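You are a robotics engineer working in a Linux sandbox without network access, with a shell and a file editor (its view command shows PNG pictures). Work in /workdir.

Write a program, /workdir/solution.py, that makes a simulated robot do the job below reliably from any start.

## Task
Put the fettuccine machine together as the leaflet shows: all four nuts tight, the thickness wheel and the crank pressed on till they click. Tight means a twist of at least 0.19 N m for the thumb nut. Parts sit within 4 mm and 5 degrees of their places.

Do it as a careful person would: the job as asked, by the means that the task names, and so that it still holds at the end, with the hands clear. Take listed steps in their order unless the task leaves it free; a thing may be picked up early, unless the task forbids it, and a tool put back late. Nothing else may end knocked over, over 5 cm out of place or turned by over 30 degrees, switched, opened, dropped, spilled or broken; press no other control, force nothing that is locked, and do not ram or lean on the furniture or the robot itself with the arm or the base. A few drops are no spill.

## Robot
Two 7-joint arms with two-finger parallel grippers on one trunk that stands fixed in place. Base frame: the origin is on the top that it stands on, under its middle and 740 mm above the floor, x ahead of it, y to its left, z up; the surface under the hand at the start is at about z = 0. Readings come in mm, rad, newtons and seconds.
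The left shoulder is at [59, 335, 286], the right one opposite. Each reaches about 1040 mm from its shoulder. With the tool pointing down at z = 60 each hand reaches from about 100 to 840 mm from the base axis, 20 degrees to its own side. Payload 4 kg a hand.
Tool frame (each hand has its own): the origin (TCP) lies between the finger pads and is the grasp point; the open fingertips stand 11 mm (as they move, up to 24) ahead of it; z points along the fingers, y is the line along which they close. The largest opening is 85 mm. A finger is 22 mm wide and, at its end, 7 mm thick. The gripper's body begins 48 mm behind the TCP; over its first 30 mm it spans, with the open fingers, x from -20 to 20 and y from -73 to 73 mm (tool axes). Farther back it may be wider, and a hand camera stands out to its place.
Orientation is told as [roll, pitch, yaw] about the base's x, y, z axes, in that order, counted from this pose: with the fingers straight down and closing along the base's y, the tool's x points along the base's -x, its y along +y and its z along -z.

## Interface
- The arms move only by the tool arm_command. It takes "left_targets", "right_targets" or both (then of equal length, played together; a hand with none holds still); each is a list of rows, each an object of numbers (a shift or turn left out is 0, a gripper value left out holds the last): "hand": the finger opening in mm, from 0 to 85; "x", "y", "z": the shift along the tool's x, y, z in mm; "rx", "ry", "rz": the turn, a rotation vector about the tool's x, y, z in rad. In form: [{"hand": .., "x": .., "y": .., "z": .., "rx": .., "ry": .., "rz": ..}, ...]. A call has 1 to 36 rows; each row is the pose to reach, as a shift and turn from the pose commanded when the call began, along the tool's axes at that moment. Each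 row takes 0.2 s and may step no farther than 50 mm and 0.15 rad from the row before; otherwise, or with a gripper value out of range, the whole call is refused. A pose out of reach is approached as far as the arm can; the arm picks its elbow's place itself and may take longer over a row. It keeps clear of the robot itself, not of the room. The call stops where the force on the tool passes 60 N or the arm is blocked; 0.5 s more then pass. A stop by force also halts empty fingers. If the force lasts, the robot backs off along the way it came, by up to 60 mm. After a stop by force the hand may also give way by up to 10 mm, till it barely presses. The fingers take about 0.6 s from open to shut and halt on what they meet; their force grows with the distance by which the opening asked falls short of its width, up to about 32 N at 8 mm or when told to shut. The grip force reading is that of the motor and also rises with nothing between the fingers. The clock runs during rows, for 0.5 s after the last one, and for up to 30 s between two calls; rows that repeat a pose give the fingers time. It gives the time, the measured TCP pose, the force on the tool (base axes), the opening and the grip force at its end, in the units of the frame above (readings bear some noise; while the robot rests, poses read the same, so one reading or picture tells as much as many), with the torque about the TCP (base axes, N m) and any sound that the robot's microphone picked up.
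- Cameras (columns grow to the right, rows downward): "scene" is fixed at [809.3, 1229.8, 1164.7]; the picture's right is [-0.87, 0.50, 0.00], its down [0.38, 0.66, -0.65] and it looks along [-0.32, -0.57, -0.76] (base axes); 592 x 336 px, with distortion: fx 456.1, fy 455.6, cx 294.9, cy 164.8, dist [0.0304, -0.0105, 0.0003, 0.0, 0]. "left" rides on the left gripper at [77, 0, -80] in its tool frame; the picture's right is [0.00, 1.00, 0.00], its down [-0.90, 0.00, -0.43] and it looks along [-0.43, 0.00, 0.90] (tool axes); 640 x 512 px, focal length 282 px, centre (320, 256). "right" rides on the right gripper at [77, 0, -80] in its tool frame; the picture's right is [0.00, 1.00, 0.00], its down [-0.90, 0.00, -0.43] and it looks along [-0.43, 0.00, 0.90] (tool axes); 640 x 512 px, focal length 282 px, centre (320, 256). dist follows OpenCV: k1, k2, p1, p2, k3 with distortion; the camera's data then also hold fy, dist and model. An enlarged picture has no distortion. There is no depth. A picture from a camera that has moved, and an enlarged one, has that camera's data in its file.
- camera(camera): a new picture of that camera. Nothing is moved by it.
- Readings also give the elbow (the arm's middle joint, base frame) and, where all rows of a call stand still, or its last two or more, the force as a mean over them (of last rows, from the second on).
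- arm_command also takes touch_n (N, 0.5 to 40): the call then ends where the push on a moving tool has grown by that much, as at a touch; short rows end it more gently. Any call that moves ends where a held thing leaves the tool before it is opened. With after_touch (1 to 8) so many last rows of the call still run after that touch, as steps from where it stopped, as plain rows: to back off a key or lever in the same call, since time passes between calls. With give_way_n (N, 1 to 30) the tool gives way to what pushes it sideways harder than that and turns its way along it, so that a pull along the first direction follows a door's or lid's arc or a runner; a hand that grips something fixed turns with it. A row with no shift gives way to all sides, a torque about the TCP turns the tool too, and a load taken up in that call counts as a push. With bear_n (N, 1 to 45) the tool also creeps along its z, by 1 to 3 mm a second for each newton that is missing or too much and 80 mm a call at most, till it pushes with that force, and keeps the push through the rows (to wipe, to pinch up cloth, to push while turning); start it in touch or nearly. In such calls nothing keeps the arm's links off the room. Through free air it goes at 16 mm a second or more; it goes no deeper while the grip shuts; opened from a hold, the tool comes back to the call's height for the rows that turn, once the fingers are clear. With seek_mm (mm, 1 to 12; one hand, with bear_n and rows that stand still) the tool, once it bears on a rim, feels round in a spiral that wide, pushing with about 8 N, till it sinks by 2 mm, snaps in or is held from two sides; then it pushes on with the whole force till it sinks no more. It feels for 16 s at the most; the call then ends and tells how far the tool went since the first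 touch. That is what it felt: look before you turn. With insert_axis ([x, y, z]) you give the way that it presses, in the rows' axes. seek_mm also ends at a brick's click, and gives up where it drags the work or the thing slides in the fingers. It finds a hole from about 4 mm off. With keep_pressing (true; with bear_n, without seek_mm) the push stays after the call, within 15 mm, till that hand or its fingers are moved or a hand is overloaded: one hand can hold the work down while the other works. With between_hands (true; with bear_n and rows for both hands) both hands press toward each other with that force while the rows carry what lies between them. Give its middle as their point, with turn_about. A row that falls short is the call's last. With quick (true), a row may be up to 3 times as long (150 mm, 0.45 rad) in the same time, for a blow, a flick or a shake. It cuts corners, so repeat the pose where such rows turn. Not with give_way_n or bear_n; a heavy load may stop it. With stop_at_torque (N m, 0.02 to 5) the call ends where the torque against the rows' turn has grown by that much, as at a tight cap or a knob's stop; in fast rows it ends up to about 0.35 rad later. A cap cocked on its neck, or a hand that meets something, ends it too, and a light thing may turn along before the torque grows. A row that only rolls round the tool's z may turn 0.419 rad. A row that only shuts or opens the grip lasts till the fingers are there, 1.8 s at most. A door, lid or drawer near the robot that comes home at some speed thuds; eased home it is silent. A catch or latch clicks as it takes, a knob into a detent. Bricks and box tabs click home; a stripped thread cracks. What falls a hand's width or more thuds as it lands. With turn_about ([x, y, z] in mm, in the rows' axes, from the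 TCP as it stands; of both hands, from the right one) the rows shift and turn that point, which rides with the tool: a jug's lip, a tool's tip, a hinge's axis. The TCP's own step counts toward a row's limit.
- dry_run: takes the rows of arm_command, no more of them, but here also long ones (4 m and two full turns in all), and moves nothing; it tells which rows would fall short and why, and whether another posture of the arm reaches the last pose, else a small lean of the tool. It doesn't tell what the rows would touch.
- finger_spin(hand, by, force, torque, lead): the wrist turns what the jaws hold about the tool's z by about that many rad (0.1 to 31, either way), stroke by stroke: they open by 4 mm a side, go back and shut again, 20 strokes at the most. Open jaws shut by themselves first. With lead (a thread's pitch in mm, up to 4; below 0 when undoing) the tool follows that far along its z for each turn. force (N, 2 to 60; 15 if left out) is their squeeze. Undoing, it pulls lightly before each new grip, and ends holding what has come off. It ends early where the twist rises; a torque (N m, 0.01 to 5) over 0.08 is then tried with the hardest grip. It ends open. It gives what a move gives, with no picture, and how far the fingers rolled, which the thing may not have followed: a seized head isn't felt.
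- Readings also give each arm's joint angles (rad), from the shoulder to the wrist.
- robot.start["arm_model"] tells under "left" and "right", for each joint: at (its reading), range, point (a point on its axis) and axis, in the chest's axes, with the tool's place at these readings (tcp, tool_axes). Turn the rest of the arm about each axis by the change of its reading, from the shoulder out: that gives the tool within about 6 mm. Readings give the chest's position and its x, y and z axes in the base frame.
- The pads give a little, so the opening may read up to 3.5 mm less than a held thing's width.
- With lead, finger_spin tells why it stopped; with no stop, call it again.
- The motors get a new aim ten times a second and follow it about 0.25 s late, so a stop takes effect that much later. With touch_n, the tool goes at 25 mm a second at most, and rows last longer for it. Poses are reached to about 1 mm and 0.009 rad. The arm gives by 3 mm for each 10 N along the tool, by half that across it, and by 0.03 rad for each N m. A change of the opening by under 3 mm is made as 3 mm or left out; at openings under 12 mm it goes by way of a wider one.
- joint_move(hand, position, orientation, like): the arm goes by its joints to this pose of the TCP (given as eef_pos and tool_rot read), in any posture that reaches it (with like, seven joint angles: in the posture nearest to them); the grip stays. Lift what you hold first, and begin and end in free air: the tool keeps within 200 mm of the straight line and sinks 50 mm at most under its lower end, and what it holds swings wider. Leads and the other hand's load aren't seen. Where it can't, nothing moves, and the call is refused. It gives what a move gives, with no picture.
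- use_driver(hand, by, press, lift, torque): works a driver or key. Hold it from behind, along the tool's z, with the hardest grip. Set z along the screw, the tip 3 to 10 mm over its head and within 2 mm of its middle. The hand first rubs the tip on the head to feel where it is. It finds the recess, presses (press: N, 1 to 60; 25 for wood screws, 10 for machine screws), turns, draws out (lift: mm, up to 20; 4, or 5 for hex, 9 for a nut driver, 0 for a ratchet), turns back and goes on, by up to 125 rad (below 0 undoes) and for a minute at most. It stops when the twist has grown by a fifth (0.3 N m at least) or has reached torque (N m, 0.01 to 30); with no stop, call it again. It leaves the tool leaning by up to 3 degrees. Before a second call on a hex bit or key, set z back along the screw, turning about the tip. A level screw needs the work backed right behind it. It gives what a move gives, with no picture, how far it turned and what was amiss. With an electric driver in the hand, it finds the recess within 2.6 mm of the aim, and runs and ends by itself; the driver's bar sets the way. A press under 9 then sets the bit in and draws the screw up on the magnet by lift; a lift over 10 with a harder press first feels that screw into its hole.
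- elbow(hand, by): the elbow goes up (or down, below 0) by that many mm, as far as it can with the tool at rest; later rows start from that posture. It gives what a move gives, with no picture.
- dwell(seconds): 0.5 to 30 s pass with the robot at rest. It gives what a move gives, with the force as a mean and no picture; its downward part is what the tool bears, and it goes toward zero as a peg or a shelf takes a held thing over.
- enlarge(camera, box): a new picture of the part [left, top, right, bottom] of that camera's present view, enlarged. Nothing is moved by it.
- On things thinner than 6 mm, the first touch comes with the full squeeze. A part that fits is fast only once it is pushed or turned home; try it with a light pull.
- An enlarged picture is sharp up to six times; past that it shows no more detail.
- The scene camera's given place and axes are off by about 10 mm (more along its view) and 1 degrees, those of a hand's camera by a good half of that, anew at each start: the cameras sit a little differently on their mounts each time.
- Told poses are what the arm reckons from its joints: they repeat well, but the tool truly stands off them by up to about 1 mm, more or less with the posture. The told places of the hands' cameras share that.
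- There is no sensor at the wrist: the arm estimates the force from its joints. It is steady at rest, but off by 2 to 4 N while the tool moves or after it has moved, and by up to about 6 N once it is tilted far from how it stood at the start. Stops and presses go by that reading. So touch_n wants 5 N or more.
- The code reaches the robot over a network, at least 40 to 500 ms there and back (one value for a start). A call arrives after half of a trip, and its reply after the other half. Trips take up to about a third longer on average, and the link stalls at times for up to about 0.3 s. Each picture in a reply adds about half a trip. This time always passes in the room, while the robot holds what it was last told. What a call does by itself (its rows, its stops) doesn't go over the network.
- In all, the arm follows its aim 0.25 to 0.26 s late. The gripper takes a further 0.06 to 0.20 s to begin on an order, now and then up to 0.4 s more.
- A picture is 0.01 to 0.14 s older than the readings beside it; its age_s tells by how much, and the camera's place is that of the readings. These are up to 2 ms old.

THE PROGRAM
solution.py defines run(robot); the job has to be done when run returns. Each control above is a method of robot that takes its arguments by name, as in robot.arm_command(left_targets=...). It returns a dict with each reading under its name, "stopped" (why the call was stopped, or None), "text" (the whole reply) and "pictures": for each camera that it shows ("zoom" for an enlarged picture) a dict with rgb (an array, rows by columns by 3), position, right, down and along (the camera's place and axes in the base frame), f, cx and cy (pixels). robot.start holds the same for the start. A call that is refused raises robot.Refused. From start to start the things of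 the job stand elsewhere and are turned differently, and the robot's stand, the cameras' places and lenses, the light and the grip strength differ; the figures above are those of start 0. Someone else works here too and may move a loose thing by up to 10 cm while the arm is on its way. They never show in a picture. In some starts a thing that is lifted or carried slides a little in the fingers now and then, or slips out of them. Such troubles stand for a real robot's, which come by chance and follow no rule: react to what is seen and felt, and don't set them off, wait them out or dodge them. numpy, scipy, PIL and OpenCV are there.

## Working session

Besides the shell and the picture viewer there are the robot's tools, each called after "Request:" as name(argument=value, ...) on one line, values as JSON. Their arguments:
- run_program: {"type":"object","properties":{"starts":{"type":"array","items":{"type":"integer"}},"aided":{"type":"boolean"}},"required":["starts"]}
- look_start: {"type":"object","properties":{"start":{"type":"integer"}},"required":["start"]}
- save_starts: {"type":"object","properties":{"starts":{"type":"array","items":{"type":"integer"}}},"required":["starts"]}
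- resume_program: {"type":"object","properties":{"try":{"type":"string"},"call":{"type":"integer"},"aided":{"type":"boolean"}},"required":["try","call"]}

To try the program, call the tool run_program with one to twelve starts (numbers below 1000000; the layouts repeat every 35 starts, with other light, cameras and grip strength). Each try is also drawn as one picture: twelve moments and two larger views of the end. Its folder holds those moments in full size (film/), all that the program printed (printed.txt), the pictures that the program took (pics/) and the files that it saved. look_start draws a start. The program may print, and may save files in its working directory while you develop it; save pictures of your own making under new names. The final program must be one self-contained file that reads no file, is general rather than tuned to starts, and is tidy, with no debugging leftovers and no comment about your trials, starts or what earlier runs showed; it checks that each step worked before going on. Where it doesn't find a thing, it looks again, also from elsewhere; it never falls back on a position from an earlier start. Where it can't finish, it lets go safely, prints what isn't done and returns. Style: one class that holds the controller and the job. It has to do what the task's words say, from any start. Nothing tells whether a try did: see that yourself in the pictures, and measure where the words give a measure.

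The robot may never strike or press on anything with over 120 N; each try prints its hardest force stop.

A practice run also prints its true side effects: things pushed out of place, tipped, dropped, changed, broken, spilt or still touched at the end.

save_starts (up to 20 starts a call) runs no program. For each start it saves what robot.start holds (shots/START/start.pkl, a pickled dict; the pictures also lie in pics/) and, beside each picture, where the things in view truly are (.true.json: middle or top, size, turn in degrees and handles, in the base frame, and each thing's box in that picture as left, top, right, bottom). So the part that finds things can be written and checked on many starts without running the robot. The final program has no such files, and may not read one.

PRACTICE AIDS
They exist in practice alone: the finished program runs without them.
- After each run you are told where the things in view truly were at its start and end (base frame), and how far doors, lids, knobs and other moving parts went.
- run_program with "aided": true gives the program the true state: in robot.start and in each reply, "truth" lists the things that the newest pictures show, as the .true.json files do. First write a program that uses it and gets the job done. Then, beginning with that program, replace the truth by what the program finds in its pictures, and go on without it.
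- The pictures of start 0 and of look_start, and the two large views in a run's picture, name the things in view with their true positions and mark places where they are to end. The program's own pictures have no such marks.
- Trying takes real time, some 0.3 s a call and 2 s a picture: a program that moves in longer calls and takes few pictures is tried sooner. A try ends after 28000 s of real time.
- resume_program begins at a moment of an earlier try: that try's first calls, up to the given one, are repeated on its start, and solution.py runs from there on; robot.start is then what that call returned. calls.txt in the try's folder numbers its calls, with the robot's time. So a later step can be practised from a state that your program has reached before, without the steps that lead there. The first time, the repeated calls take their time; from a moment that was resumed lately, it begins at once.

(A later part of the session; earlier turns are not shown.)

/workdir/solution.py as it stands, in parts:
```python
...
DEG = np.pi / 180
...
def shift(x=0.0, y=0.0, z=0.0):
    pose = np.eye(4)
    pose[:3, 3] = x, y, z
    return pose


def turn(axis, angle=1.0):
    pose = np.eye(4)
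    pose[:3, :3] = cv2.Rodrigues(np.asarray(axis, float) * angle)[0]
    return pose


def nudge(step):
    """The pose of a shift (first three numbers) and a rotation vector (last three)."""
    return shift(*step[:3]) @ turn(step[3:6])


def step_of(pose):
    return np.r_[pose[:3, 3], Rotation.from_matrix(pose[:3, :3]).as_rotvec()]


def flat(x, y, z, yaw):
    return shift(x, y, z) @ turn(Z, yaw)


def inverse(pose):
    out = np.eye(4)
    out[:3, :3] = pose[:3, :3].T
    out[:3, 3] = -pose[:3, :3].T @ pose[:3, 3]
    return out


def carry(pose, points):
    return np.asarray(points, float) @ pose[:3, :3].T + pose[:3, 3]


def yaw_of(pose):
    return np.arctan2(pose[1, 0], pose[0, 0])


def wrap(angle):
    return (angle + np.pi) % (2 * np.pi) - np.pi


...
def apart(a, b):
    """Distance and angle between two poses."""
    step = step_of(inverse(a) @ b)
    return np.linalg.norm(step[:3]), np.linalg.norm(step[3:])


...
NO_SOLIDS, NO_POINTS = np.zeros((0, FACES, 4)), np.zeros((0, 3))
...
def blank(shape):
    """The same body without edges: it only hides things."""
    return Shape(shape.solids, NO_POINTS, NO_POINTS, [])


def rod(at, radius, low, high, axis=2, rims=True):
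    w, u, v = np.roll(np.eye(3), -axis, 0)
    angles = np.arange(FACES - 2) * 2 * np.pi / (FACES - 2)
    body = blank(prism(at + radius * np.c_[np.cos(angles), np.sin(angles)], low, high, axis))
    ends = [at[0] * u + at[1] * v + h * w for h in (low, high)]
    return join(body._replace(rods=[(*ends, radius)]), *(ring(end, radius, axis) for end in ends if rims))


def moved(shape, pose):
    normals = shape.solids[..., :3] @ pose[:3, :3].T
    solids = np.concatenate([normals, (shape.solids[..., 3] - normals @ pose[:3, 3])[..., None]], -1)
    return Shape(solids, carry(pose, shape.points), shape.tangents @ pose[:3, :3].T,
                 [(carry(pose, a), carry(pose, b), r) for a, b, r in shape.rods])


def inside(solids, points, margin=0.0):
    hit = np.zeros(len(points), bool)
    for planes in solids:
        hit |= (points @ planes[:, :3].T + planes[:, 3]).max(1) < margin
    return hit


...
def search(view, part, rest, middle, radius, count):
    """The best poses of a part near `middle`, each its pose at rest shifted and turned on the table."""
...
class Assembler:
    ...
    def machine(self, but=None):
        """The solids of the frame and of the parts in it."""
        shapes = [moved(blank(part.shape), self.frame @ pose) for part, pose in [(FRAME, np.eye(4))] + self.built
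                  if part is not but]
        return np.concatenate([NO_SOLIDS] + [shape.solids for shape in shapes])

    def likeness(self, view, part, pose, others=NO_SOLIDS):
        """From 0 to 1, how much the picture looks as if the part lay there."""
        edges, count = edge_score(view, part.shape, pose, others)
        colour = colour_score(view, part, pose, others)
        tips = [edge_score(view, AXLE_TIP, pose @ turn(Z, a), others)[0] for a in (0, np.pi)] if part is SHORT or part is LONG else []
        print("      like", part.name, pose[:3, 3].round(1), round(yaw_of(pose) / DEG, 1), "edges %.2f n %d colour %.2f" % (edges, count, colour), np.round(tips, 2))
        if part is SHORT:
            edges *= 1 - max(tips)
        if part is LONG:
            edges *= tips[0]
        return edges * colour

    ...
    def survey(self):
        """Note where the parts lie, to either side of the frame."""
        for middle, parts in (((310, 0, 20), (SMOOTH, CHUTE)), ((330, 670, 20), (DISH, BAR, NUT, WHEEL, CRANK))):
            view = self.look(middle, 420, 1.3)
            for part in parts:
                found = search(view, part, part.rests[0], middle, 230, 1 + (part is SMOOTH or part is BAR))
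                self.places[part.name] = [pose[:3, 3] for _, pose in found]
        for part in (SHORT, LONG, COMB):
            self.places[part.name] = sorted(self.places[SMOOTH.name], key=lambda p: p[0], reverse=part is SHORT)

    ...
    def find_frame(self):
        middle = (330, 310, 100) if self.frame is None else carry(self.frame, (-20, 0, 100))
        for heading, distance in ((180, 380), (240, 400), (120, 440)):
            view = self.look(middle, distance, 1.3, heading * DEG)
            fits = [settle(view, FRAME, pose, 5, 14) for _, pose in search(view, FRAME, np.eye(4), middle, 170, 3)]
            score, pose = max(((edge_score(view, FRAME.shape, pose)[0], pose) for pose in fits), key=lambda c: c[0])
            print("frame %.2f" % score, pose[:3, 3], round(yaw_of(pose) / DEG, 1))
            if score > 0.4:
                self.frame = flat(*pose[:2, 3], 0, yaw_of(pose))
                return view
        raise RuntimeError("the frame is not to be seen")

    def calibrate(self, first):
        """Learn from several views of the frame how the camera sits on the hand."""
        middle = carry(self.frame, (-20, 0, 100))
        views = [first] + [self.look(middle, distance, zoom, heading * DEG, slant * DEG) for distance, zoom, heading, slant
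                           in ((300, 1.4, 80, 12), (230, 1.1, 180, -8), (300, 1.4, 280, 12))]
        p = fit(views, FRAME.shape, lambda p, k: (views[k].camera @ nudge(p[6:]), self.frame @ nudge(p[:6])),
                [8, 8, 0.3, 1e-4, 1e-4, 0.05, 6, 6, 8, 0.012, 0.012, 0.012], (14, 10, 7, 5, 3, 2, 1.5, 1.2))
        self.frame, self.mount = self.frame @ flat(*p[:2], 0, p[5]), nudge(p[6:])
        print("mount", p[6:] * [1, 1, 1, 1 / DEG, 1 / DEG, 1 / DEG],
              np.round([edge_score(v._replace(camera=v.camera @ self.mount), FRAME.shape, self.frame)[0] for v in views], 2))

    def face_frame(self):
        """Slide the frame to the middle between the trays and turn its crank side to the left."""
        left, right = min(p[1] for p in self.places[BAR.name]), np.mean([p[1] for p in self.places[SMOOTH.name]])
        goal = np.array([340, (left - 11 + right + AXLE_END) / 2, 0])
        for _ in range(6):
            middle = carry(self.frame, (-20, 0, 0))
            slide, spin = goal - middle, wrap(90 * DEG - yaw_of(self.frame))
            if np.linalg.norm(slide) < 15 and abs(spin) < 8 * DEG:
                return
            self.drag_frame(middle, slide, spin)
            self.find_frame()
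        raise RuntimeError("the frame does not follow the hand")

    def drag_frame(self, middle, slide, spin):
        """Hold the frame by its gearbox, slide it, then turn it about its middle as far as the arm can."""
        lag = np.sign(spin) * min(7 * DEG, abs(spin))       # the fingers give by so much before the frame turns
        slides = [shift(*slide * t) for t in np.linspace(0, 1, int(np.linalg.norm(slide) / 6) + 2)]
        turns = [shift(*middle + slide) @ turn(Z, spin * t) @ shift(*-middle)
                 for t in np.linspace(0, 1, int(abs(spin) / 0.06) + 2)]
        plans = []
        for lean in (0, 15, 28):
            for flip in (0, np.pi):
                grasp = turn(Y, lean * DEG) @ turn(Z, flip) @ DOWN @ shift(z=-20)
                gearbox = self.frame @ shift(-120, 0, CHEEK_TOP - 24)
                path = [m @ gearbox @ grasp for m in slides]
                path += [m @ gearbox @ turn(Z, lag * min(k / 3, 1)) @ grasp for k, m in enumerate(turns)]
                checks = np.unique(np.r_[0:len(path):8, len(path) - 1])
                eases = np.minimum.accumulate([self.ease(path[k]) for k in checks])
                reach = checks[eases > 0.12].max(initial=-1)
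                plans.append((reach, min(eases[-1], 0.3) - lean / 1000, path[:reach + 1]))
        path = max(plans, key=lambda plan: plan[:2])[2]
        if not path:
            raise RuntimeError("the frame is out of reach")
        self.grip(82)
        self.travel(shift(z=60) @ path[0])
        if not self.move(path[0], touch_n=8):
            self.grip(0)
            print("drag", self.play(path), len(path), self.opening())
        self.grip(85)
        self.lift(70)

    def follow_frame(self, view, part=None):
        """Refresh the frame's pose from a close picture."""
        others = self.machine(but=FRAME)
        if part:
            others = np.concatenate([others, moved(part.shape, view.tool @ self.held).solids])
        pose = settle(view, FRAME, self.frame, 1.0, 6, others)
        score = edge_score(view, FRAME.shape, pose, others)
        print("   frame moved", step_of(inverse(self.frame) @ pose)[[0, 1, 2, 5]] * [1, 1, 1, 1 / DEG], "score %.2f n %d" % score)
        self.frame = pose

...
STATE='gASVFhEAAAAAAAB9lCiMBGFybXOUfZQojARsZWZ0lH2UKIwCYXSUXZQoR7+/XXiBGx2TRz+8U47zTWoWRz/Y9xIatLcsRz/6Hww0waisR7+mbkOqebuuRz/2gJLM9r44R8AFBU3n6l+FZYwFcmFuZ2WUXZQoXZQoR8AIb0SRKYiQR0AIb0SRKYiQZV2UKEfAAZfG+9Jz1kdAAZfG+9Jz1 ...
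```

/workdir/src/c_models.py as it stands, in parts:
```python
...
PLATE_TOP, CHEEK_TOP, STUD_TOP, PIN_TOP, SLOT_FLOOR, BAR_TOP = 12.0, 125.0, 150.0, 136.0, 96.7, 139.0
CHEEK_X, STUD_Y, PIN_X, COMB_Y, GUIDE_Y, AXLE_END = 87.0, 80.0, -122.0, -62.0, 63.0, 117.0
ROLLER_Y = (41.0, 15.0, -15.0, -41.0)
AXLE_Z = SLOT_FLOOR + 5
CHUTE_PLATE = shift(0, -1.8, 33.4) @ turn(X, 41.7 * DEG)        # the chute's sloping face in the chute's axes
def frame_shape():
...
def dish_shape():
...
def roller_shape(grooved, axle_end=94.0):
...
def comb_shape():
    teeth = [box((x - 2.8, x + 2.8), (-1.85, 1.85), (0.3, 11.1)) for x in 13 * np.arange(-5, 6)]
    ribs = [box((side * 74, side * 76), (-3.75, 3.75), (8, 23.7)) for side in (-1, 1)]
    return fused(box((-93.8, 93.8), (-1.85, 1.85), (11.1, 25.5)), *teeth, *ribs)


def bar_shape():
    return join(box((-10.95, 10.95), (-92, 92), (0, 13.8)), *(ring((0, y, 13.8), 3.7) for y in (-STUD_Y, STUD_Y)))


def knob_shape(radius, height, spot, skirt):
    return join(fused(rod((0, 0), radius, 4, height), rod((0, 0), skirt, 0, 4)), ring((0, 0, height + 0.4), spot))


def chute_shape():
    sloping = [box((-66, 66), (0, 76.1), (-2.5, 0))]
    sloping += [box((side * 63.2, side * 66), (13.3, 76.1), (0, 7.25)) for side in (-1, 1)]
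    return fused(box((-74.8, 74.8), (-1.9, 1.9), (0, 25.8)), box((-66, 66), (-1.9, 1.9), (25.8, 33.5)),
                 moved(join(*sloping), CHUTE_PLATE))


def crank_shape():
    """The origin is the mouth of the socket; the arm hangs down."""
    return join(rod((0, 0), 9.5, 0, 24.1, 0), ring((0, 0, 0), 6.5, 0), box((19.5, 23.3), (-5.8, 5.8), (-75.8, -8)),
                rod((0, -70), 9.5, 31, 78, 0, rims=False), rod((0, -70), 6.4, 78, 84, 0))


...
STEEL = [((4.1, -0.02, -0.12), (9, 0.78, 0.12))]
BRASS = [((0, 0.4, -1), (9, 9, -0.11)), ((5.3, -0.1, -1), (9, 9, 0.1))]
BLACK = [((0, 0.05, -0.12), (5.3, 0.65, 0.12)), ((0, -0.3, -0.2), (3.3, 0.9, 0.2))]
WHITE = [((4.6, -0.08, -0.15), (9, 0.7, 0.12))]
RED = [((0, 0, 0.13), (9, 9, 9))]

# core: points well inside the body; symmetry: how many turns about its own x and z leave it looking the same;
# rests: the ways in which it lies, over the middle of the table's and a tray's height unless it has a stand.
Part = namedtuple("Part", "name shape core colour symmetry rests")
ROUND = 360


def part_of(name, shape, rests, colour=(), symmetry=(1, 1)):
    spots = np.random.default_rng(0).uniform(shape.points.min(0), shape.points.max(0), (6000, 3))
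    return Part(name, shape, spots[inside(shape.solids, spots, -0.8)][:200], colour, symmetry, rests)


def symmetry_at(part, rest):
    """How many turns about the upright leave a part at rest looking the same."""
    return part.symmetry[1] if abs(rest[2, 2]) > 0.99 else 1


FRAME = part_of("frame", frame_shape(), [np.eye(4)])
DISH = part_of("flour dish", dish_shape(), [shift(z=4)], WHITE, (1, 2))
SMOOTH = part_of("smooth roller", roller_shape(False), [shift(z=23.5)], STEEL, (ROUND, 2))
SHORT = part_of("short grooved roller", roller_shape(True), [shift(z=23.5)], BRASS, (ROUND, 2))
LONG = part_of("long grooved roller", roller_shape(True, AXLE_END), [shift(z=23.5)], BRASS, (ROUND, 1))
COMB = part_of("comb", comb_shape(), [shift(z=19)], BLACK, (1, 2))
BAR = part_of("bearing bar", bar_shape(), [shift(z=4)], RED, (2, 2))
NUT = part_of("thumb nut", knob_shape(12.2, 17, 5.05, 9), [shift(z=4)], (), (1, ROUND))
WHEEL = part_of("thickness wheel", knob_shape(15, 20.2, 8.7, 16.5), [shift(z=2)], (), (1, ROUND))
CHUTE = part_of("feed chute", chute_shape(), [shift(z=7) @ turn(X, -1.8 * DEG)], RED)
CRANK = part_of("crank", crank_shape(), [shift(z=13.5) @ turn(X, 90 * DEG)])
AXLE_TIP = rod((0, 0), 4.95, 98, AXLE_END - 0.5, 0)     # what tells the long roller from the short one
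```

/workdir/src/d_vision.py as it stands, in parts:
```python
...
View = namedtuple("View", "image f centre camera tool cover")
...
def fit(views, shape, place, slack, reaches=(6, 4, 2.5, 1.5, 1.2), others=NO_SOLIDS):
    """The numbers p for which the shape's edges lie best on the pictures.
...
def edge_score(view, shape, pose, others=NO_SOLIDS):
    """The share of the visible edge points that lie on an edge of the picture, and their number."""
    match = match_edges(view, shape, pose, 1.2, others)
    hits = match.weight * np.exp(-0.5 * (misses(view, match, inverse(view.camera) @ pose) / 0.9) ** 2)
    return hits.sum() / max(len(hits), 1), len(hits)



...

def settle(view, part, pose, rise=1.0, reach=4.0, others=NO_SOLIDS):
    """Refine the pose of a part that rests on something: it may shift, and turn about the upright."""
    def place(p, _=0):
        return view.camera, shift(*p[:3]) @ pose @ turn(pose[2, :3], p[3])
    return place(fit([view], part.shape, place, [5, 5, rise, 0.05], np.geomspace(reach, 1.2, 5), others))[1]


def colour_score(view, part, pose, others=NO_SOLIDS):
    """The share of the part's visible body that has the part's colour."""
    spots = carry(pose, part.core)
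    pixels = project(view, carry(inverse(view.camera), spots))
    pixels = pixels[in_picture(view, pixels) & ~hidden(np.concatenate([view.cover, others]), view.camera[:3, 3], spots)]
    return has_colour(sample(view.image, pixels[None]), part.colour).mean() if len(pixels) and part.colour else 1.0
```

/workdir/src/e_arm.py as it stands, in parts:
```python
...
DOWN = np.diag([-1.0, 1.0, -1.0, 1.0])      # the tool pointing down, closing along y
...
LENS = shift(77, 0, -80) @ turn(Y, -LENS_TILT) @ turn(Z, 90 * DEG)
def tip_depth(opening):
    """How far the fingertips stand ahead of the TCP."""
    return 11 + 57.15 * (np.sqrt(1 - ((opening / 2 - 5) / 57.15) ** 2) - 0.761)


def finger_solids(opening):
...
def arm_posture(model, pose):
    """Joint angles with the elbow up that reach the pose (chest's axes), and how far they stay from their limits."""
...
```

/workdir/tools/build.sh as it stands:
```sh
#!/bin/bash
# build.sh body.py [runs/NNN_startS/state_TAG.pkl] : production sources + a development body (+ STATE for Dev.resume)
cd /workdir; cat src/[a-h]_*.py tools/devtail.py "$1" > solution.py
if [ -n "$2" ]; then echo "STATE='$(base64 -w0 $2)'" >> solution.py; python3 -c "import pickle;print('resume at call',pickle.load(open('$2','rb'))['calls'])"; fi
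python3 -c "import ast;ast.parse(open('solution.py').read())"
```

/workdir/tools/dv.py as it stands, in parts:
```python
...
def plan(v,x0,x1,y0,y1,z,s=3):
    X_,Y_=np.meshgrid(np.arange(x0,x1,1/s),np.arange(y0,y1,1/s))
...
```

View /workdir/tmp/m.png

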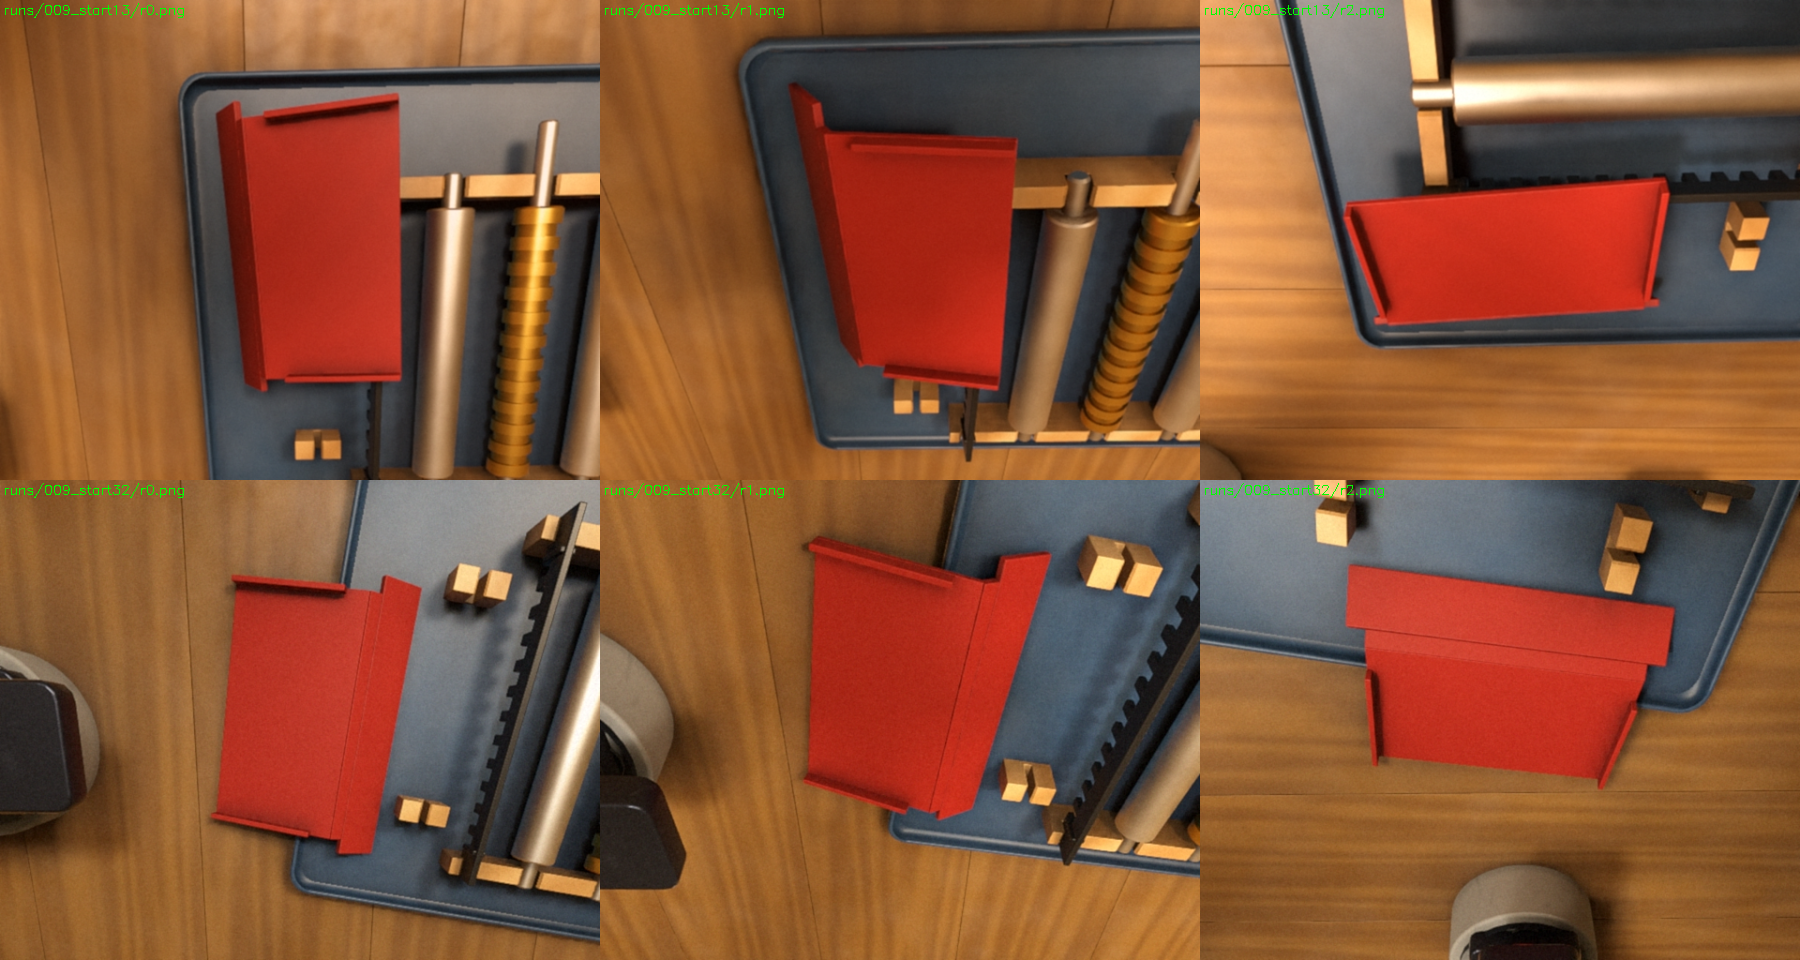

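```bash
cd /workdir; cp src/h_job.py tmp/h_job_v1.py; cp src/g_control.py tmp/g_control_v1.py; python3 - <<'E'
s=open('src/c_models.py').read()
a=s.index('# core: points well inside')
s=s[:a]+'''# core: points well inside the body; symmetry: how many turns about its own x and z leave it looking the same;
# rests: the ways in which it lies, the usual one first; grasps: poses of the fingertips in its axes, best first;
# width: what the fingers hold of it.
Part = namedtuple("Part", "name shape core colour symmetry rests grasps width")
ROUND = 360


def part_of(name, shape, rests, grasps=(), width=0.0, colour=(), symmetry=(1, 1)):
    spots = np.random.default_rng(0).uniform(shape.points.min(0), shape.points.max(0), (6000, 3))
    grasps = [grasp @ turn(Z, flip) @ DOWN @ shift(z=-tip_depth(width)) for grasp in grasps for flip in (0, np.pi)]
    return Part(name, shape, spots[inside(shape.solids, spots, -0.8)][:200], colour, symmetry, rests, grasps, width)


def symmetry_at(part, rest):
    """How many turns about the upright leave a part at rest looking the same."""
    return part.symmetry[1] if abs(rest[2, 2]) > 0.99 else 1


def roller(name, shape, colour, ends):
    return part_of(name, shape, [shift(z=23.5)], [shift(x, 0, -6) for x in (0, -26, 26)], 24.7, colour, (ROUND, ends))


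def knob(name, radius, height, spot, skirt, depth):
    return part_of(name, knob_shape(radius, height, spot, skirt), [shift(z=3)], [shift(z=height - depth)], 2 * radius,
                   (), (1, ROUND))


ACROSS = turn(Z, 90 * DEG)
FRAME = part_of("frame", frame_shape(), [np.eye(4)])
DISH = part_of("flour dish", dish_shape(), [shift(z=4)], [shift(0, -68.65, 4.8)], 2.8, WHITE, (1, 2))
# Held 9 mm off its middle and leaning a little, the hand and its camera pass between the cheeks.
DISH.grasps[:] = [g @ shift(-9, 0, tip_depth(3)) @ turn(Y, 7 * DEG) @ shift(z=-tip_depth(3)) for g in DISH.grasps]
SMOOTH = roller("smooth roller", roller_shape(False), STEEL, 2)
SHORT = roller("short grooved roller", roller_shape(True), BRASS, 2)
LONG = roller("long grooved roller", roller_shape(True, AXLE_END), BRASS, 1)
COMB = part_of("comb", comb_shape(), [shift(z=19)], [shift(x, 0, 14) for x in (0, -26, 26)], 3.7, BLACK, (1, 2))
BAR = part_of("bearing bar", bar_shape(), [shift(z=4)], [shift(0, y, 3.5) @ ACROSS for y in (0, -25, 25)], 22, RED, (2, 2))
NUT = knob("thumb nut", 12.2, 17, 5.05, 9, 12)
WHEEL = knob("thickness wheel", 15, 20.2, 8.7, 16.5, 13)
CHUTE = part_of("feed chute", chute_shape(), [shift(z=z) @ turn(X, -a * DEG) for z, a in ((7, 1.8), (5, 20), (5, 58))],
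                [CHUTE_PLATE @ shift(x, 40, 0.6) @ ACROSS for x in (-64.6, 64.6)], 2.8, RED)
CRANK = part_of("crank", crank_shape(), [shift(z=13.5) @ turn(X, 90 * DEG)],
                [turn(X, -90 * DEG) @ shift(3.3, 0, -4.3) @ turn(Y, 14 * DEG)], 19)
AXLE_TIP = rod((0, 0), 4.95, 98, AXLE_END - 0.5, 0)     # what tells the long roller from the short one
'''
open('src/c_models.py','w').write(s)
E
git init -q . 2>/dev/null; mv src/e_arm.py src/b_z_arm.py; sed -i 's/\[a-f\]_\*/[a-f]_*/' tools/dv.py
cat > src/g_control.py <<'E'


# ---------------------------------------------------------------- the controller and the job

CLEAR_HEIGHT = 250.0    # with the TCP this high, whatever is carried passes over the machine
LIKELY = 0.36           # the least likeness at which a part counts as seen


class Assembler:
    """The left hand does the work; the right one only backs the machine. A mishap is a RuntimeError."""

    def __init__(self, robot):
        self.robot = robot
        self.now = dict(robot.start)
        self.arms = robot.start["arm_model"]
        self.chest = shift(*self.now["chest position"])
        self.mount = np.eye(4)      # how the hand camera truly sits, against how it is told to sit
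        self.frame = None           # the frame's pose
        self.built = []             # the parts set in so far, with their poses in the frame's axes
        self.places = {}            # for each kind of part, the spots where it is worth looking
        self.part = None            # the part in hand ...
        self.held = None            # ... and its pose in the tool's axes
        self.clicked = False

    # ------------------------------------------------------------ moving

    def call(self, control, **arguments):
        """Run one control; gives why it stopped early, if it did."""
        try:
            self.now.update(getattr(self.robot, control)(**arguments))
        except self.robot.Refused as refusal:
            raise RuntimeError(f"{control} was refused: {refusal}") from None
        self.clicked |= "click" in self.now["text"]
        if self.part and self.opening() < max(0.35 * self.part.width, self.part.width - 9):
            self.part = None
            raise RuntimeError("it slipped out of the fingers")
        if "left the tool" in (self.now["stopped"] or "") and self.part:
            self.part = None
            raise RuntimeError("it slipped out of the fingers")
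        return self.now["stopped"]

    def tool(self, hand="left"):
        pose = shift(*self.now[hand + "_eef_pos"])
        pose[:3, :3] = Rotation.from_euler("xyz", self.now[hand + "_tool_rot"]).as_matrix()
        return pose @ DOWN

    def opening(self, hand="left"):
        return self.now[hand + "_gripper_width"]

    def posture(self, pose, hand="left"):
        return arm_posture(self.arms[hand], inverse(self.chest) @ pose)

    def ease(self, *poses):
        """How far the left arm's joints stay from their limits over these poses."""
        return min(self.posture(pose)[1] for pose in poses)

    def play(self, poses, hand="left", opening=None, **options):
        """Lead the tool through the poses, a row each. It may stop early only as the options ask."""
        for first in range(0, len(poses), 36):
            back = inverse(self.tool(hand))
            rows = [dict(zip(("x", "y", "z", "rx", "ry", "rz"), step_of(back @ pose).tolist()))
                    for pose in poses[first:first + 36]]
            if opening is not None:
                rows[0]["hand"] = float(opening)
            stopped = self.call("arm_command", **{hand + "_targets": rows}, **options)
            if stopped and not options:
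                raise RuntimeError(stopped)
            if stopped:
                return

    def move(self, goal, hand="left", stride=25.0, **options):
        """Go straight to the goal, starting and ending gently."""
        start = self.tool(hand)
        step = step_of(inverse(start) @ goal)
        count = int(1.3 * max(np.linalg.norm(step[:3]) / stride, np.linalg.norm(step[3:]) / 0.11)) + 1
        t = np.arange(1, count + 1) / count
        self.play([start @ shift(*k * step[:3]) @ turn(step[3:], k) for k in t - np.sin(2 * np.pi * t) / 22], hand, **options)

    def feel(self, goal, hand="left", touch=6.0):
        """Go to the goal unless something is in the way; gives the distance that is left."""
        left = np.inf
        for _ in range(4):
            self.move(goal, hand, touch_n=touch)
            before, left = left, apart(self.tool(hand), goal)[0]
            if not self.now["stopped"] or left > before - 1:
                break
        return left

    def lift(self, by, hand="left", stride=25.0):
        self.move(shift(z=by) @ self.tool(hand), hand, stride)

    def rise(self, hand="left"):
        if self.tool(hand)[2, 3] < CLEAR_HEIGHT - 5:
            self.lift(CLEAR_HEIGHT - self.tool(hand)[2, 3], hand)

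    def grip(self, opening, hand="left"):
        self.play([self.tool(hand)], hand, min(opening, 85))
        return self.opening(hand)

    def swing(self, goal, hand="left"):
        """Go to the goal by the joints, into the posture with the elbow up."""
        joints, spare = self.posture(goal, hand)
        if spare < 0:
            raise RuntimeError(f"the {hand} arm cannot reach {goal[:3, 3].round()}")
        angles = Rotation.from_matrix((goal @ DOWN)[:3, :3]).as_euler("xyz")
        if self.call("joint_move", hand=hand, position=goal[:3, 3].tolist(), orientation=angles.tolist(), like=joints.tolist()):
            raise RuntimeError(self.now["stopped"])

    def go_above(self, goal, hand="left"):
        self.rise(hand)
        self.swing(shift(z=max(CLEAR_HEIGHT - goal[2, 3], 0)) @ goal, hand)

    def travel(self, goal, hand="left"):
        """Go to the goal by way of a height that clears everything."""
        self.go_above(goal, hand)
        if goal[2, 3] < CLEAR_HEIGHT:
            self.move(goal, hand)

    # ------------------------------------------------------------ seeing

    def snap(self, target, zoom=1.0):
        """A picture from the left hand, enlarged round the target."""
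        self.call("dwell", seconds=0.5)
        tool, half = self.tool(), np.array([320, 256]) / zoom
        spot = carry(inverse(tool @ LENS @ self.mount), target)
        middle = np.clip([320, 256] + 282 * spot[:2] / spot[2], half, [640, 512] - half)
        self.call("enlarge", camera="left", box=np.r_[middle - half, middle + half].tolist())
        picture = self.now["pictures"]["zoom"]
        camera = shift(*picture["position"])
        camera[:3, :3] = Rotation.from_matrix(np.transpose([picture[k] for k in ("right", "down", "along")])).as_matrix()
        cover = [moved(finger_solids(self.opening()), tool).solids]
        return View(cv2.GaussianBlur(picture["rgb"].astype(np.float32), (0, 0), 0.8), picture["f"],
                    np.array([picture["cx"], picture["cy"]]) - 0.5, camera @ self.mount, tool, np.concatenate(cover))

    def look(self, target, distance, zoom, heading=np.pi, slant=0.0):
        """Look down at the target from that distance, the view leaning toward the heading."""
        for farther, share in ((0, 1), (40, 1), (80, 1), (0, 0), (60, 0), (120, 0)):
            eye = flat(*target, heading) @ turn(Y, -slant * share)
            goal = eye @ shift(z=distance + farther) @ turn(Y, 11 * DEG) @ DOWN @ shift(*-LENS[:3, 3])
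            if self.ease(goal, shift(z=max(CLEAR_HEIGHT - goal[2, 3], 0)) @ goal) > 0.05:
                break
        self.travel(goal)
        return self.snap(target, zoom)
E
cat > src/h_job.py <<'E'

    def machine(self, but=None):
        """The solids of the frame and of the parts in it."""
        shapes = [moved(blank(part.shape), self.frame @ pose) for part, pose in [(FRAME, np.eye(4))] + self.built
                  if part is not but]
        return np.concatenate([NO_SOLIDS] + [shape.solids for shape in shapes])

    def spot(self, view, part, middle, radius):
        """The likeliest pose of a part in a picture, after its likeness."""
        others, found = self.machine(), []
        for rest in part.rests:
            for _, pose in search(view, part, rest, middle, radius, 4):
                pose = align([view], part, settle(view, part, pose, others=others), others)
                found += [(likeness(view, part, p, others), p) for p in [pose] + [pose @ turn(Z, np.pi)] * (part is LONG)]
        return max(found, key=lambda c: c[0])

    def survey(self):
        """Note where the parts lie, to either side of the frame."""
        for middle, parts in (((310, 0, 20), (SMOOTH, CHUTE)), ((330, 670, 20), (DISH, BAR, NUT, WHEEL, CRANK))):
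            view = self.look(middle, 420, 1.3)
            for part in parts:
                found = search(view, part, part.rests[0], middle, 230, 1 + (part is SMOOTH or part is BAR))
                self.places[part.name] = [pose[:3, 3] for _, pose in found]
        for part in (SHORT, LONG, COMB):
            self.places[part.name] = sorted(self.places[SMOOTH.name], key=lambda p: p[0], reverse=part is not COMB)

    def find(self, part):
        """A picture that shows the part, and the part's pose."""
        self.grip(max(self.opening(), 60))
        for heading in (180, 250):
            for middle in self.places[part.name]:
                view = self.look((*middle[:2], 20), 300, 1.5, heading * DEG, (25 if part is COMB else 10) * DEG)
                score, pose = self.spot(view, part, middle, 130)
                if score > LIKELY:
                    return view, pose
        raise RuntimeError("it is not to be seen")

    # ------------------------------------------------------------ the frame

    def find_frame(self):
        middle = (330, 310, 100) if self.frame is None else carry(self.frame, (-20, 0, 100))
        for heading, distance in ((180, 380), (240, 400), (120, 440)):
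            view = self.look(middle, distance, 1.3, heading * DEG)
            fits = [settle(view, FRAME, pose, 5, 14) for _, pose in search(view, FRAME, np.eye(4), middle, 170, 3)]
            score, pose = max(((edge_score(view, FRAME.shape, pose)[0], pose) for pose in fits), key=lambda c: c[0])
            if score > 0.4:
                self.frame = flat(*pose[:2, 3], 0, yaw_of(pose))
                return view
        raise RuntimeError("the frame is not to be seen")

    def calibrate(self, first):
        """Learn from several views of the frame how the camera sits on the hand."""
        middle = carry(self.frame, (-20, 0, 100))
        views = [first] + [self.look(middle, distance, zoom, heading * DEG, slant * DEG) for distance, zoom, heading, slant
                           in ((300, 1.4, 80, 12), (230, 1.1, 180, -8), (300, 1.4, 280, 12))]
        p = fit(views, FRAME.shape, lambda p, k: (views[k].camera @ nudge(p[6:]), self.frame @ nudge(p[:6])),
                [8, 8, 0.3, 1e-4, 1e-4, 0.05, 6, 6, 8, 0.012, 0.012, 0.012], (14, 10, 7, 5, 3, 2, 1.5, 1.2))
        self.frame, self.mount = self.frame @ flat(*p[:2], 0, p[5]), nudge(p[6:])

    def face_frame(self):
        """Slide the frame to the middle between the trays and turn its crank side to the left."""
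        left, right = min(p[1] for p in self.places[BAR.name]), np.mean([p[1] for p in self.places[SMOOTH.name]])
        goal = np.array([340, (left - 11 + right + AXLE_END) / 2, 0])
        for _ in range(6):
            middle = carry(self.frame, (-20, 0, 0))
            slide, spin = goal - middle, wrap(90 * DEG - yaw_of(self.frame))
            if np.linalg.norm(slide) < 15 and abs(spin) < 8 * DEG:
                return
            self.drag_frame(middle, slide, spin)
            self.find_frame()
        raise RuntimeError("the frame does not follow the hand")

    def drag_frame(self, middle, slide, spin):
        """Hold the frame by its gearbox, slide it, then turn it about its middle as far as the arm can."""
        lag = np.sign(spin) * min(7 * DEG, abs(spin))       # the fingers give by so much before the frame turns
        slides = [shift(*slide * t) for t in np.linspace(0, 1, int(np.linalg.norm(slide) / 6) + 2)]
        turns = [shift(*middle + slide) @ turn(Z, spin * t) @ shift(*-middle)
                 for t in np.linspace(0, 1, int(abs(spin) / 0.06) + 2)]
        plans = []
        for lean in (0, 15, 28):
            for flip in (0, np.pi):
                grasp = turn(Y, lean * DEG) @ turn(Z, flip) @ DOWN @ shift(z=-20)
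                gearbox = self.frame @ shift(-120, 0, CHEEK_TOP - 24)
                path = [m @ gearbox @ grasp for m in slides]
                path += [m @ gearbox @ turn(Z, lag * min(k / 3, 1)) @ grasp for k, m in enumerate(turns)]
                checks = np.unique(np.r_[0:len(path):8, len(path) - 1])
                eases = np.minimum.accumulate([self.ease(path[k]) for k in checks])
                reach = checks[eases > 0.12].max(initial=-1)
                plans.append((reach, min(eases[-1], 0.3) - lean / 1000, path[:reach + 1]))
        path = max(plans, key=lambda plan: plan[:2])[2]
        if not path:
            raise RuntimeError("the frame is out of reach")
        self.grip(82)
        self.travel(shift(z=60) @ path[0])
        if self.feel(path[0], touch=8) < 4:
            self.grip(0)
            self.play(path)
        self.grip(85)
        self.rise()

    def follow_frame(self, view):
        """Refresh the frame's pose from a close picture."""
        others = self.machine(but=FRAME)
        if self.part:
            others = np.concatenate([others, moved(self.part.shape, view.tool @ self.held).solids])
        pose = settle(view, FRAME, self.frame, 0.7, 6, others, 1.5)
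        score, count = edge_score(view, FRAME.shape, pose, others)
        if score > 0.4:
            self.frame = pose
        return score, count

    # ------------------------------------------------------------ handling a part

    def holds(self, part, pose, seat):
        """The ways to take the part, as (turn that leaves it looking the same, grasp), best first."""
        count = min(part.symmetry[1], 8)
        there = [min(self.ease(self.frame @ seat @ grasp), 0.3) for grasp in part.grasps]
        ways = [(min(self.ease(pose @ twin @ grasp), there[k]) - 0.03 * (k // 2), twin, grasp)
                for twin in (turn(Z, 2 * np.pi * n / count) for n in range(count)) for k, grasp in enumerate(part.grasps)]
        return [way[1:] for way in sorted(ways, key=lambda way: -way[0]) if way[0] > 0]

    def pick(self, part, seat):
        view, pose = self.find(part)
        for twin, grasp in self.holds(part, pose, seat)[:4]:
            self.grip(max(part.width + 8, 14))
            self.travel(pose @ twin @ grasp @ shift(z=-60))
            close = self.snap(pose[:3, 3], 2.5 if part.symmetry[1] == ROUND else 1.25)
            pose = align([view, close], part, pose, self.machine(), 7)
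            if likeness(close, part, pose, self.machine(), ends=False) < LIKELY:
                raise RuntimeError("it is no longer where it was")
            self.move(pose @ twin @ grasp @ shift(z=-50))
            if self.feel(pose @ twin @ grasp) < 3:
                break
            self.move(self.tool() @ shift(z=-40))
        else:
            raise RuntimeError("the fingers do not get at it")
        if abs(self.grip(0) - part.width) > min(2.0, 0.4 * part.width):
            self.grip(max(part.width, self.opening()) + 10)
            raise RuntimeError("the fingers did not close on it")
        self.part, self.held = part, inverse(self.tool()) @ pose @ twin
        self.held = inverse(grasp) @ shift() 
        self.lift(40, stride=12)

    def follow_part(self, view):
        """Refresh the pose of the part in the fingers, where it may have slid."""
        def tried(start):
            p = fit([view], self.part.shape, lambda p, _: (view.camera, view.tool @ slid(p + start) @ self.held),
                    [2, 0.5, 1.5, 0.02, 0.04, 0.01], (8, 5, 3, 2, 1.5)) + start
            score = likeness(view, self.part, view.tool @ slid(p) @ self.held, ends=False)
            return score - 0.004 * np.linalg.norm(p * [1, 1, 1, 40, 40, 40]), p

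        def slid(p):
            return shift(z=18) @ nudge(p) @ shift(z=-18)

        starts = [np.array([x, 0, z, 0, a, 0]) for x, z in ((0, 0), (-6, 0), (6, 0), (0, 5)) for a in (0, -0.13, 0.13)]
        score, p = max(map(tried, starts), key=lambda c: c[0])
        self.held = slid(p) @ self.held
        return score

    def hand_for(self, pose):
        """Where the tool is when the part in hand has this pose in the frame's axes."""
        return self.frame @ pose @ inverse(self.held)

    def aim(self, pose):
        """Bring the part in hand to a pose in the frame's axes, corrected by pictures of both."""
        zoom = 1.6 if self.part.symmetry[1] == ROUND else 1.1
        self.go_above(self.hand_for(pose))
        for _ in range(2):
            view = self.snap((self.tool() @ self.held)[:3, 3], zoom)
            self.follow_part(view)
            self.follow_frame(view)
            if self.feel(self.hand_for(pose)) > 3:
                raise RuntimeError("something is in its way")

    def lower(self, seat, hover, stop=0.0, within=2.5):
        """Lower the part in hand from `hover` to `stop` above its seat."""
        self.aim(shift(z=hover) @ seat)
        if self.feel(self.hand_for(shift(z=stop) @ seat)) > within:
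            raise RuntimeError("it does not go in")

    def let_go(self, by=4.0):
        self.part = None
        self.grip(max(self.opening() + 2 * by, 13))

    def inspect(self, part, seat):
        """How a part sits in the machine: its likeness and its step from the seat."""
        view = self.snap(carry(self.frame, seat[:3, 3]), 1.8 if part.symmetry[1] == ROUND else 1.15)
        self.built.append((part, seat))
        self.follow_frame(view)
        self.built.pop()
        others = self.machine()
        p = fit([view], part.shape, lambda p, _: (view.camera, self.frame @ seat @ nudge(p)),
                [1, 1, 3, 0.03, 0.03, 0.02], (8, 6, 4, 2.5, 1.5), others)
        return likeness(view, part, self.frame @ seat @ nudge(p), others, ends=False), p

    # ------------------------------------------------------------ the steps

    def fit_dish(self, seat):
        self.aim(shift(0, -25, 150) @ seat)
        for pose in (shift(0, -25, 15), shift(0, 0, 8)):
            if self.feel(self.hand_for(pose @ seat)) > 3:
                raise RuntimeError("something is in its way")
        self.follow_part(self.snap((self.tool() @ self.held)[:3, 3]))
        self.feel(self.hand_for(shift(z=8) @ seat))
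        if self.feel(self.hand_for(seat)) > 2:
            raise RuntimeError("it does not go in")
        self.let_go()
        self.lift(140)

    def fit_roller(self, seat):
        """The fingers do not fit beside a neighbour, so such a roller is let go in the mouth of its slots."""
        self.lower(seat, 42, 19 if seat[1, 3] < max(ROLLER_Y) else 2)
        self.let_go(3)
        self.lift(70)

    def fit_comb(self, seat):
        self.lower(seat, 48, 15)
        self.let_go()
        self.lift(70)

    def fit_bar(self, seat):
        self.lower(seat, 33)
        self.let_go()
        self.lift(70)

    def fit_chute(self, seat):
        self.lower(seat, 52)
        self.let_go()
        self.move(self.tool() @ shift(z=-60))
E
cat >> src/d_vision.py <<'E'


def likeness(view, part, pose, others=NO_SOLIDS, ends=True):
    """From 0 to 1, how much the picture looks as if the part lay there."""
    score, count = edge_score(view, part.shape, pose, others)
    score *= min(count / 20, 1) * (0.5 + 0.5 * colour_score(view, part, pose, others))
    if ends and (part is SHORT or part is LONG):
        tips = [edge_score(view, AXLE_TIP, pose @ turn(Z, a), others)[0] for a in (0, np.pi)]
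        score *= np.clip(0.5 + (tips[0] - 0.35 if part is LONG else 0.35 - max(tips)) / 0.3, 0, 1)
    return score


def align(views, part, pose, others=NO_SOLIDS, reach=3.0):
    """Refine the pose of a part in all six ways; a tilt too slight to be told is left out."""
    middle = part.shape.points.mean(0)
    size = np.linalg.norm(part.shape.points - middle, axis=1).max()

    def place(p, k=0):
        return views[k].camera, pose @ shift(*middle) @ nudge(p) @ shift(*-middle)

    slack = [4, 4, 4, 1e-6 if part.symmetry[0] == ROUND else 0.06, 0.06, 1e-6 if part.symmetry[1] == ROUND else 0.06]
    p = fit(views, part.shape, place, slack, np.geomspace(reach, 1.2, 5), others)
    if np.linalg.norm(np.cross(p[3:], pose[2, :3])) < 1.0 / size:
        p[3:] = pose[2, :3] * (p[3:] @ pose[2, :3])
    return place(p)[1]
E
python3 - <<'E'
s=open('src/d_vision.py').read()
s=s.replace("reach=4.0, others=NO_SOLIDS):","reach=5.0, others=NO_SOLIDS, slide=5.0):").replace("[5, 5, rise, 0.05]","[slide, slide, rise, slide / 130]")
open('src/d_vision.py','w').write(s)
s=open('src/h_job.py').read()
s=s.replace('''        self.part, self.held = part, inverse(self.tool()) @ pose @ twin
        self.held = inverse(grasp) @ shift() 
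''','''        self.part, self.held = part, inverse(grasp)
''')
open('src/h_job.py','w').write(s)
E
cat > tools/devtail.py <<'E'


import json, pickle, inspect, base64
np.set_printoptions(suppress=True, precision=1, linewidth=200, legacy='1.25')
U = np.array([1, 1, 1, 1 / DEG, 1 / DEG, 1 / DEG])
def true_of(A, name):
    return [t for t in A.now.get('truth') or [] if name in t['name']]
def true_err(A, part, pose):
    ts = true_of(A, part.name.split()[-1] if 'roller' not in part.name else part.name)
    c = carry(pose, (part.shape.points.min(0) + part.shape.points.max(0)) / 2)
    if not ts: return ''
    t = min(ts, key=lambda t: np.linalg.norm(c - t['centre']))
    return 'TRUE-EST %s tilt %s' % (t['centre'] - c, t.get('tilt'))
class Dev(Assembler):
    shots = 0
    calls = 0
    def call(self, control, **k):
        self.calls += 1
        try: return super().call(control, **k)
        finally:
            t = self.now['text']; r = self.now['stopped']
            s = [l for l in t.split('\n') if any(w in l.lower() for w in ('heard', 'sound', 'click', 'thud', 'crack'))]
            if s: print('   [%d] SOUND' % self.calls, s)
            if r and 'as much as was asked' not in r: print('   [%d] STOP' % self.calls, control, r[:110], self.tool()[:3, 3])
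    def snap(self, target, zoom=1.0):
        v = super().snap(target, zoom)
        self.shots += 1
        who = [f.function for f in inspect.stack()[1:4] if f.function not in ('look', 'run', '<listcomp>', '<module>', '<lambda>')]
        name = 'v%03d_%s' % (self.shots, who[0] if who else '')
        cv2.imwrite(name + '.png', self.now['pictures']['zoom']['rgb'][..., ::-1])
        pickle.dump(dict(view=tuple(v._replace(image=None)), frame=self.frame, held=self.held, part=self.part and self.part.name, opening=self.opening(), built=[(p.name, s) for p, s in self.built], truth=self.now.get('truth'), target=target), open(name + '.pkl', 'wb'))
        return v
    def spot(self, view, part, *a, **k):
        r = super().spot(view, part, *a, **k)
        print('  v%03d spot %s %.2f' % (self.shots, part.name, r[0]), r[1][:3, 3], step_of(r[1])[3:] / DEG, true_err(self, part, r[1]))
        return r
    def follow_part(self, view):
        h = self.held; r = super().follow_part(view)
        print('  v%03d hand %.2f' % (self.shots, r), step_of(inverse(h) @ self.held) * U, true_err(self, self.part, view.tool @ self.held))
        return r
    def follow_frame(self, view):
        f = self.frame; r = super().follow_frame(view)
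        print('  v%03d frame %.2f n%d' % (self.shots, *r), (step_of(inverse(f) @ self.frame) * U)[[0, 1, 2, 5]])
        return r
    def feel(self, goal, hand='left', *a, **k):
        r = super().feel(goal, hand, *a, **k)
        if r > 1.5: print('  [%d] feel left %.1f' % (self.calls, r), inspect.stack()[1].function, self.now[hand + '_ft_force'])
        return r
    def inspect(self, part, seat):
        r = super().inspect(part, seat)
        print('  v%03d inspect %s %.2f' % (self.shots, part.name, r[0]), r[1] * U, true_err(self, part, self.frame @ seat))
        return r
    def mark(self, tag):
        s = {k: v for k, v in self.__dict__.items() if k not in ('robot', 'now', 'built', 'part')}
        s['built'] = [(p.name, q) for p, q in self.built]; s['part'] = self.part and self.part.name
        pickle.dump(s, open('state_%s.pkl' % tag, 'wb'))
        print('== MARK', tag, 'call', self.calls, 't', self.now['time'])
    @classmethod
    def resume(cls, robot, blob, calls=None):
        A = cls.__new__(cls); A.part = None; A.clicked = False; A.__dict__.update(pickle.loads(base64.b64decode(blob))); A.robot = robot; A.now = dict(robot.start)
        parts = {p.name: p for p in globals().values() if isinstance(p, Part)}
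        A.built = [(parts[n], q) for n, q in A.built]; A.part = parts.get(A.part); A.calls = calls or A.calls
        return A
_align = align
def align(views, part, pose, others=NO_SOLIDS, *a):
    r = _align(views, part, pose, others, *a)
    if len(views) > 1: print('       hover', step_of(inverse(pose) @ r) * U, 'z %.1f' % r[2, 3], ['%.2f' % likeness(v, part, r, others, ends=False) for v in views])
    return r
E
cat > tmp/body.py <<'E'
def run(robot):
    A=Dev.resume(robot,STATE,284)
    def tr(n):
        t=true_of(A,n)
        return t and carry(inverse(A.frame),t[0]['centre']).round(0)
    def pick(p,s):
        for _ in range(3):
            try: return A.pick(p,s)
            except RuntimeError as e: print('MISHAP',e); A.rise()
    seat = shift(PIN_X,0,CHEEK_TOP)
    pick(WHEEL,seat)
    A.aim(shift(z=20)@seat); A.feel(A.hand_for(seat))
    for k in range(14):
        A.call('arm_command',left_targets=[{'z':1.0}]*3)
        print('(z %.1f F %.1f %s)'%((A.tool()@A.held)[2,3], A.now['left_ft_force'][2], tr('wheel')[2]),end='')
        if A.clicked or A.now['left_ft_force'][2]>38: break
    A.let_go(); A.lift(60); A.inspect(WHEEL,seat); print(true_of(A,'wheel')); A.built.append((WHEEL,seat))
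    A.mark('wheel')
    seat=shift(0,GUIDE_Y,96)
    pick(CHUTE,seat); A.fit_chute(seat); A.inspect(CHUTE,seat); A.built.append((CHUTE,seat)); A.mark('chute')
    A.clicked=False
    seat=shift(AXLE_END,-41,AXLE_Z)@turn(X,90*DEG)
    pick(CRANK,seat)
    A.aim(shift(8,0,0)@seat)
    A.mark('crank_aimed')
    A.feel(A.hand_for(shift(-12,0,0)@seat))
    d=A.tool()[:3,:3].T@-A.frame[:3,0]
    for k in range(10):
        A.call('arm_command',left_targets=[dict(zip('xyz',d.tolist()))]*3)
        print(carry(inverse(A.frame),(A.tool()@A.held)[:3,3]), A.frame[:3,:3].T@A.now['left_ft_force'], tr('crank'), tr('frame'))
        if A.clicked : break
    A.snap(carry(A.frame,seat[:3,3]),1.6)
    A.let_go(); A.move(A.tool()@shift(z=-60)); A.snap(carry(A.frame,seat[:3,3]),1.3); print(true_of(A,'crank'))
E
tools/build.sh tmp/body.py runs/015_start0/state_bar1.pkl; python3 -c "
import solution"
```

```text
resume at call 254
```

Request:
resume_program(try="017_start0", call=284, aided=true)

```text
start 0: the program crashed; ended at 764 s after 37 calls; force stops 0; side effects: none; picture: runs/021_start0/film.png
truly, at the start (base frame, mm): pasta machine frame middle [342.0, 351.0, 75.0], turned 159.0 degrees; long grooved roller middle [377.0, 39.0, 24.0], turned 174.0 degrees; short grooved roller middle [471.0, 24.0, 24.0], turned 173.0 degrees; smooth roller middle [424.0, 26.0, 24.0], turned 173.0 degrees; smooth roller middle [330.0, 29.0, 24.0], turned 173.0 degrees; scraper comb middle [290.0, 31.0, 32.0], turned 88.0 degrees; feed chute middle [229.0, 33.0, 51.0], turned 88.0 degrees; flour dish middle [293.0, 703.0, 13.0], turned 99.0 degrees; bearing bar middle [307.0, 545.0, 11.0], turned 90.0 degrees; bearing bar middle [307.0, 600.0, 11.0], turned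 90.0 degrees; thumb nut middle [430.0, 545.0, 13.0], turned 90.0 degrees; thumb nut middle [430.0, 600.0, 13.0], turned 90.0 degrees; thumb nut middle [482.0, 545.0, 13.0], turned 90.0 degrees; thumb nut middle [482.0, 600.0, 13.0], turned 90.0 degrees; thickness wheel middle [457.0, 767.0, 14.0], turned 90.0 degrees; hand crank middle [448.0, 690.0, 14.0], turned 180.0 degrees
truly, at the end (base frame, mm): pasta machine frame middle [336.0, 337.0, 75.0], turned 91.0 degrees; long grooved roller middle [377.0, 369.0, 102.0], turned -179.0 degrees; short grooved roller middle [351.0, 358.0, 102.0], turned -178.0 degrees; smooth roller middle [295.0, 356.0, 102.0], turned -178.0 degrees; smooth roller middle [321.0, 358.0, 102.0], turned -179.0 degrees; scraper comb middle [290.0, 31.0, 32.0], turned 88.0 degrees; feed chute middle [229.0, 33.0, 51.0], turned 88.0 degrees; flour dish middle [336.0, 359.0, 21.0], turned 91.0 degrees; bearing bar middle [334.0, 445.0, 132.0], turned -89.0 degrees; bearing bar middle [339.0, 271.0, 132.0], turned 91.0 degrees; thumb nut middle [430.0, 545.0, 13.0], turned 90.0 degrees; thumb nut middle [418.0, 273.0, 147.0], turned -24.0 degrees; thumb nut middle [482.0, 545.0, 13.0], turned 90.0 degrees; thumb nut middle [482.0, 600.0, 13.0], turned 90.0 degrees; thickness wheel middle [401.0, 773.0, 14.0], turned 93.0 degrees; hand crank middle [448.0, 690.0, 14.0], turned 180.0 degrees
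  v043 spot thickness wheel 0.88 [456.1 767.9   0.9] [0. 0. 0.] TRUE-EST [ 0.9 -0.9  2.8] tilt 0
       hover [-0.2  0.  -1.2  0.   0.  -0. ] z -0.3 ['0.90', '0.02']
MISHAP it is no longer where it was
  v045 spot thickness wheel 0.82 [398.8 773.8   0.3] [0. 0. 0.] TRUE-EST [ 2.2 -0.8  3.4] tilt 0
       hover [ 1.   0.1  3.2  0.   0.  -0. ] z 3.5 ['0.73', '0.29']
MISHAP it is no longer where it was
  v047 spot thickness wheel 0.81 [398.6 774.2   0.2] [0. 0. 0.] TRUE-EST [ 2.4 -1.2  3.5] tilt 0
       hover [0.9 0.  2.9 0.  0.  0. ] z 3.2 ['0.76', '0.30']
MISHAP it is no longer where it was
Traceback (most recent call last):
  File "solution.py", line 1048, in run
    A.aim(shift(z=20)@seat); A.feel(A.hand_for(seat))
    ~~~~~^^^^^^^^^^^^^^^^^^
  File "solution.py", line 905, in aim
    zoom = 1.6 if self.part.symmetry[1] == ROUND else 1.1
                  ^^^^^^^^^^^^^^^^^^
AttributeError: 'NoneType' object has no attribute 'symmetry'
```

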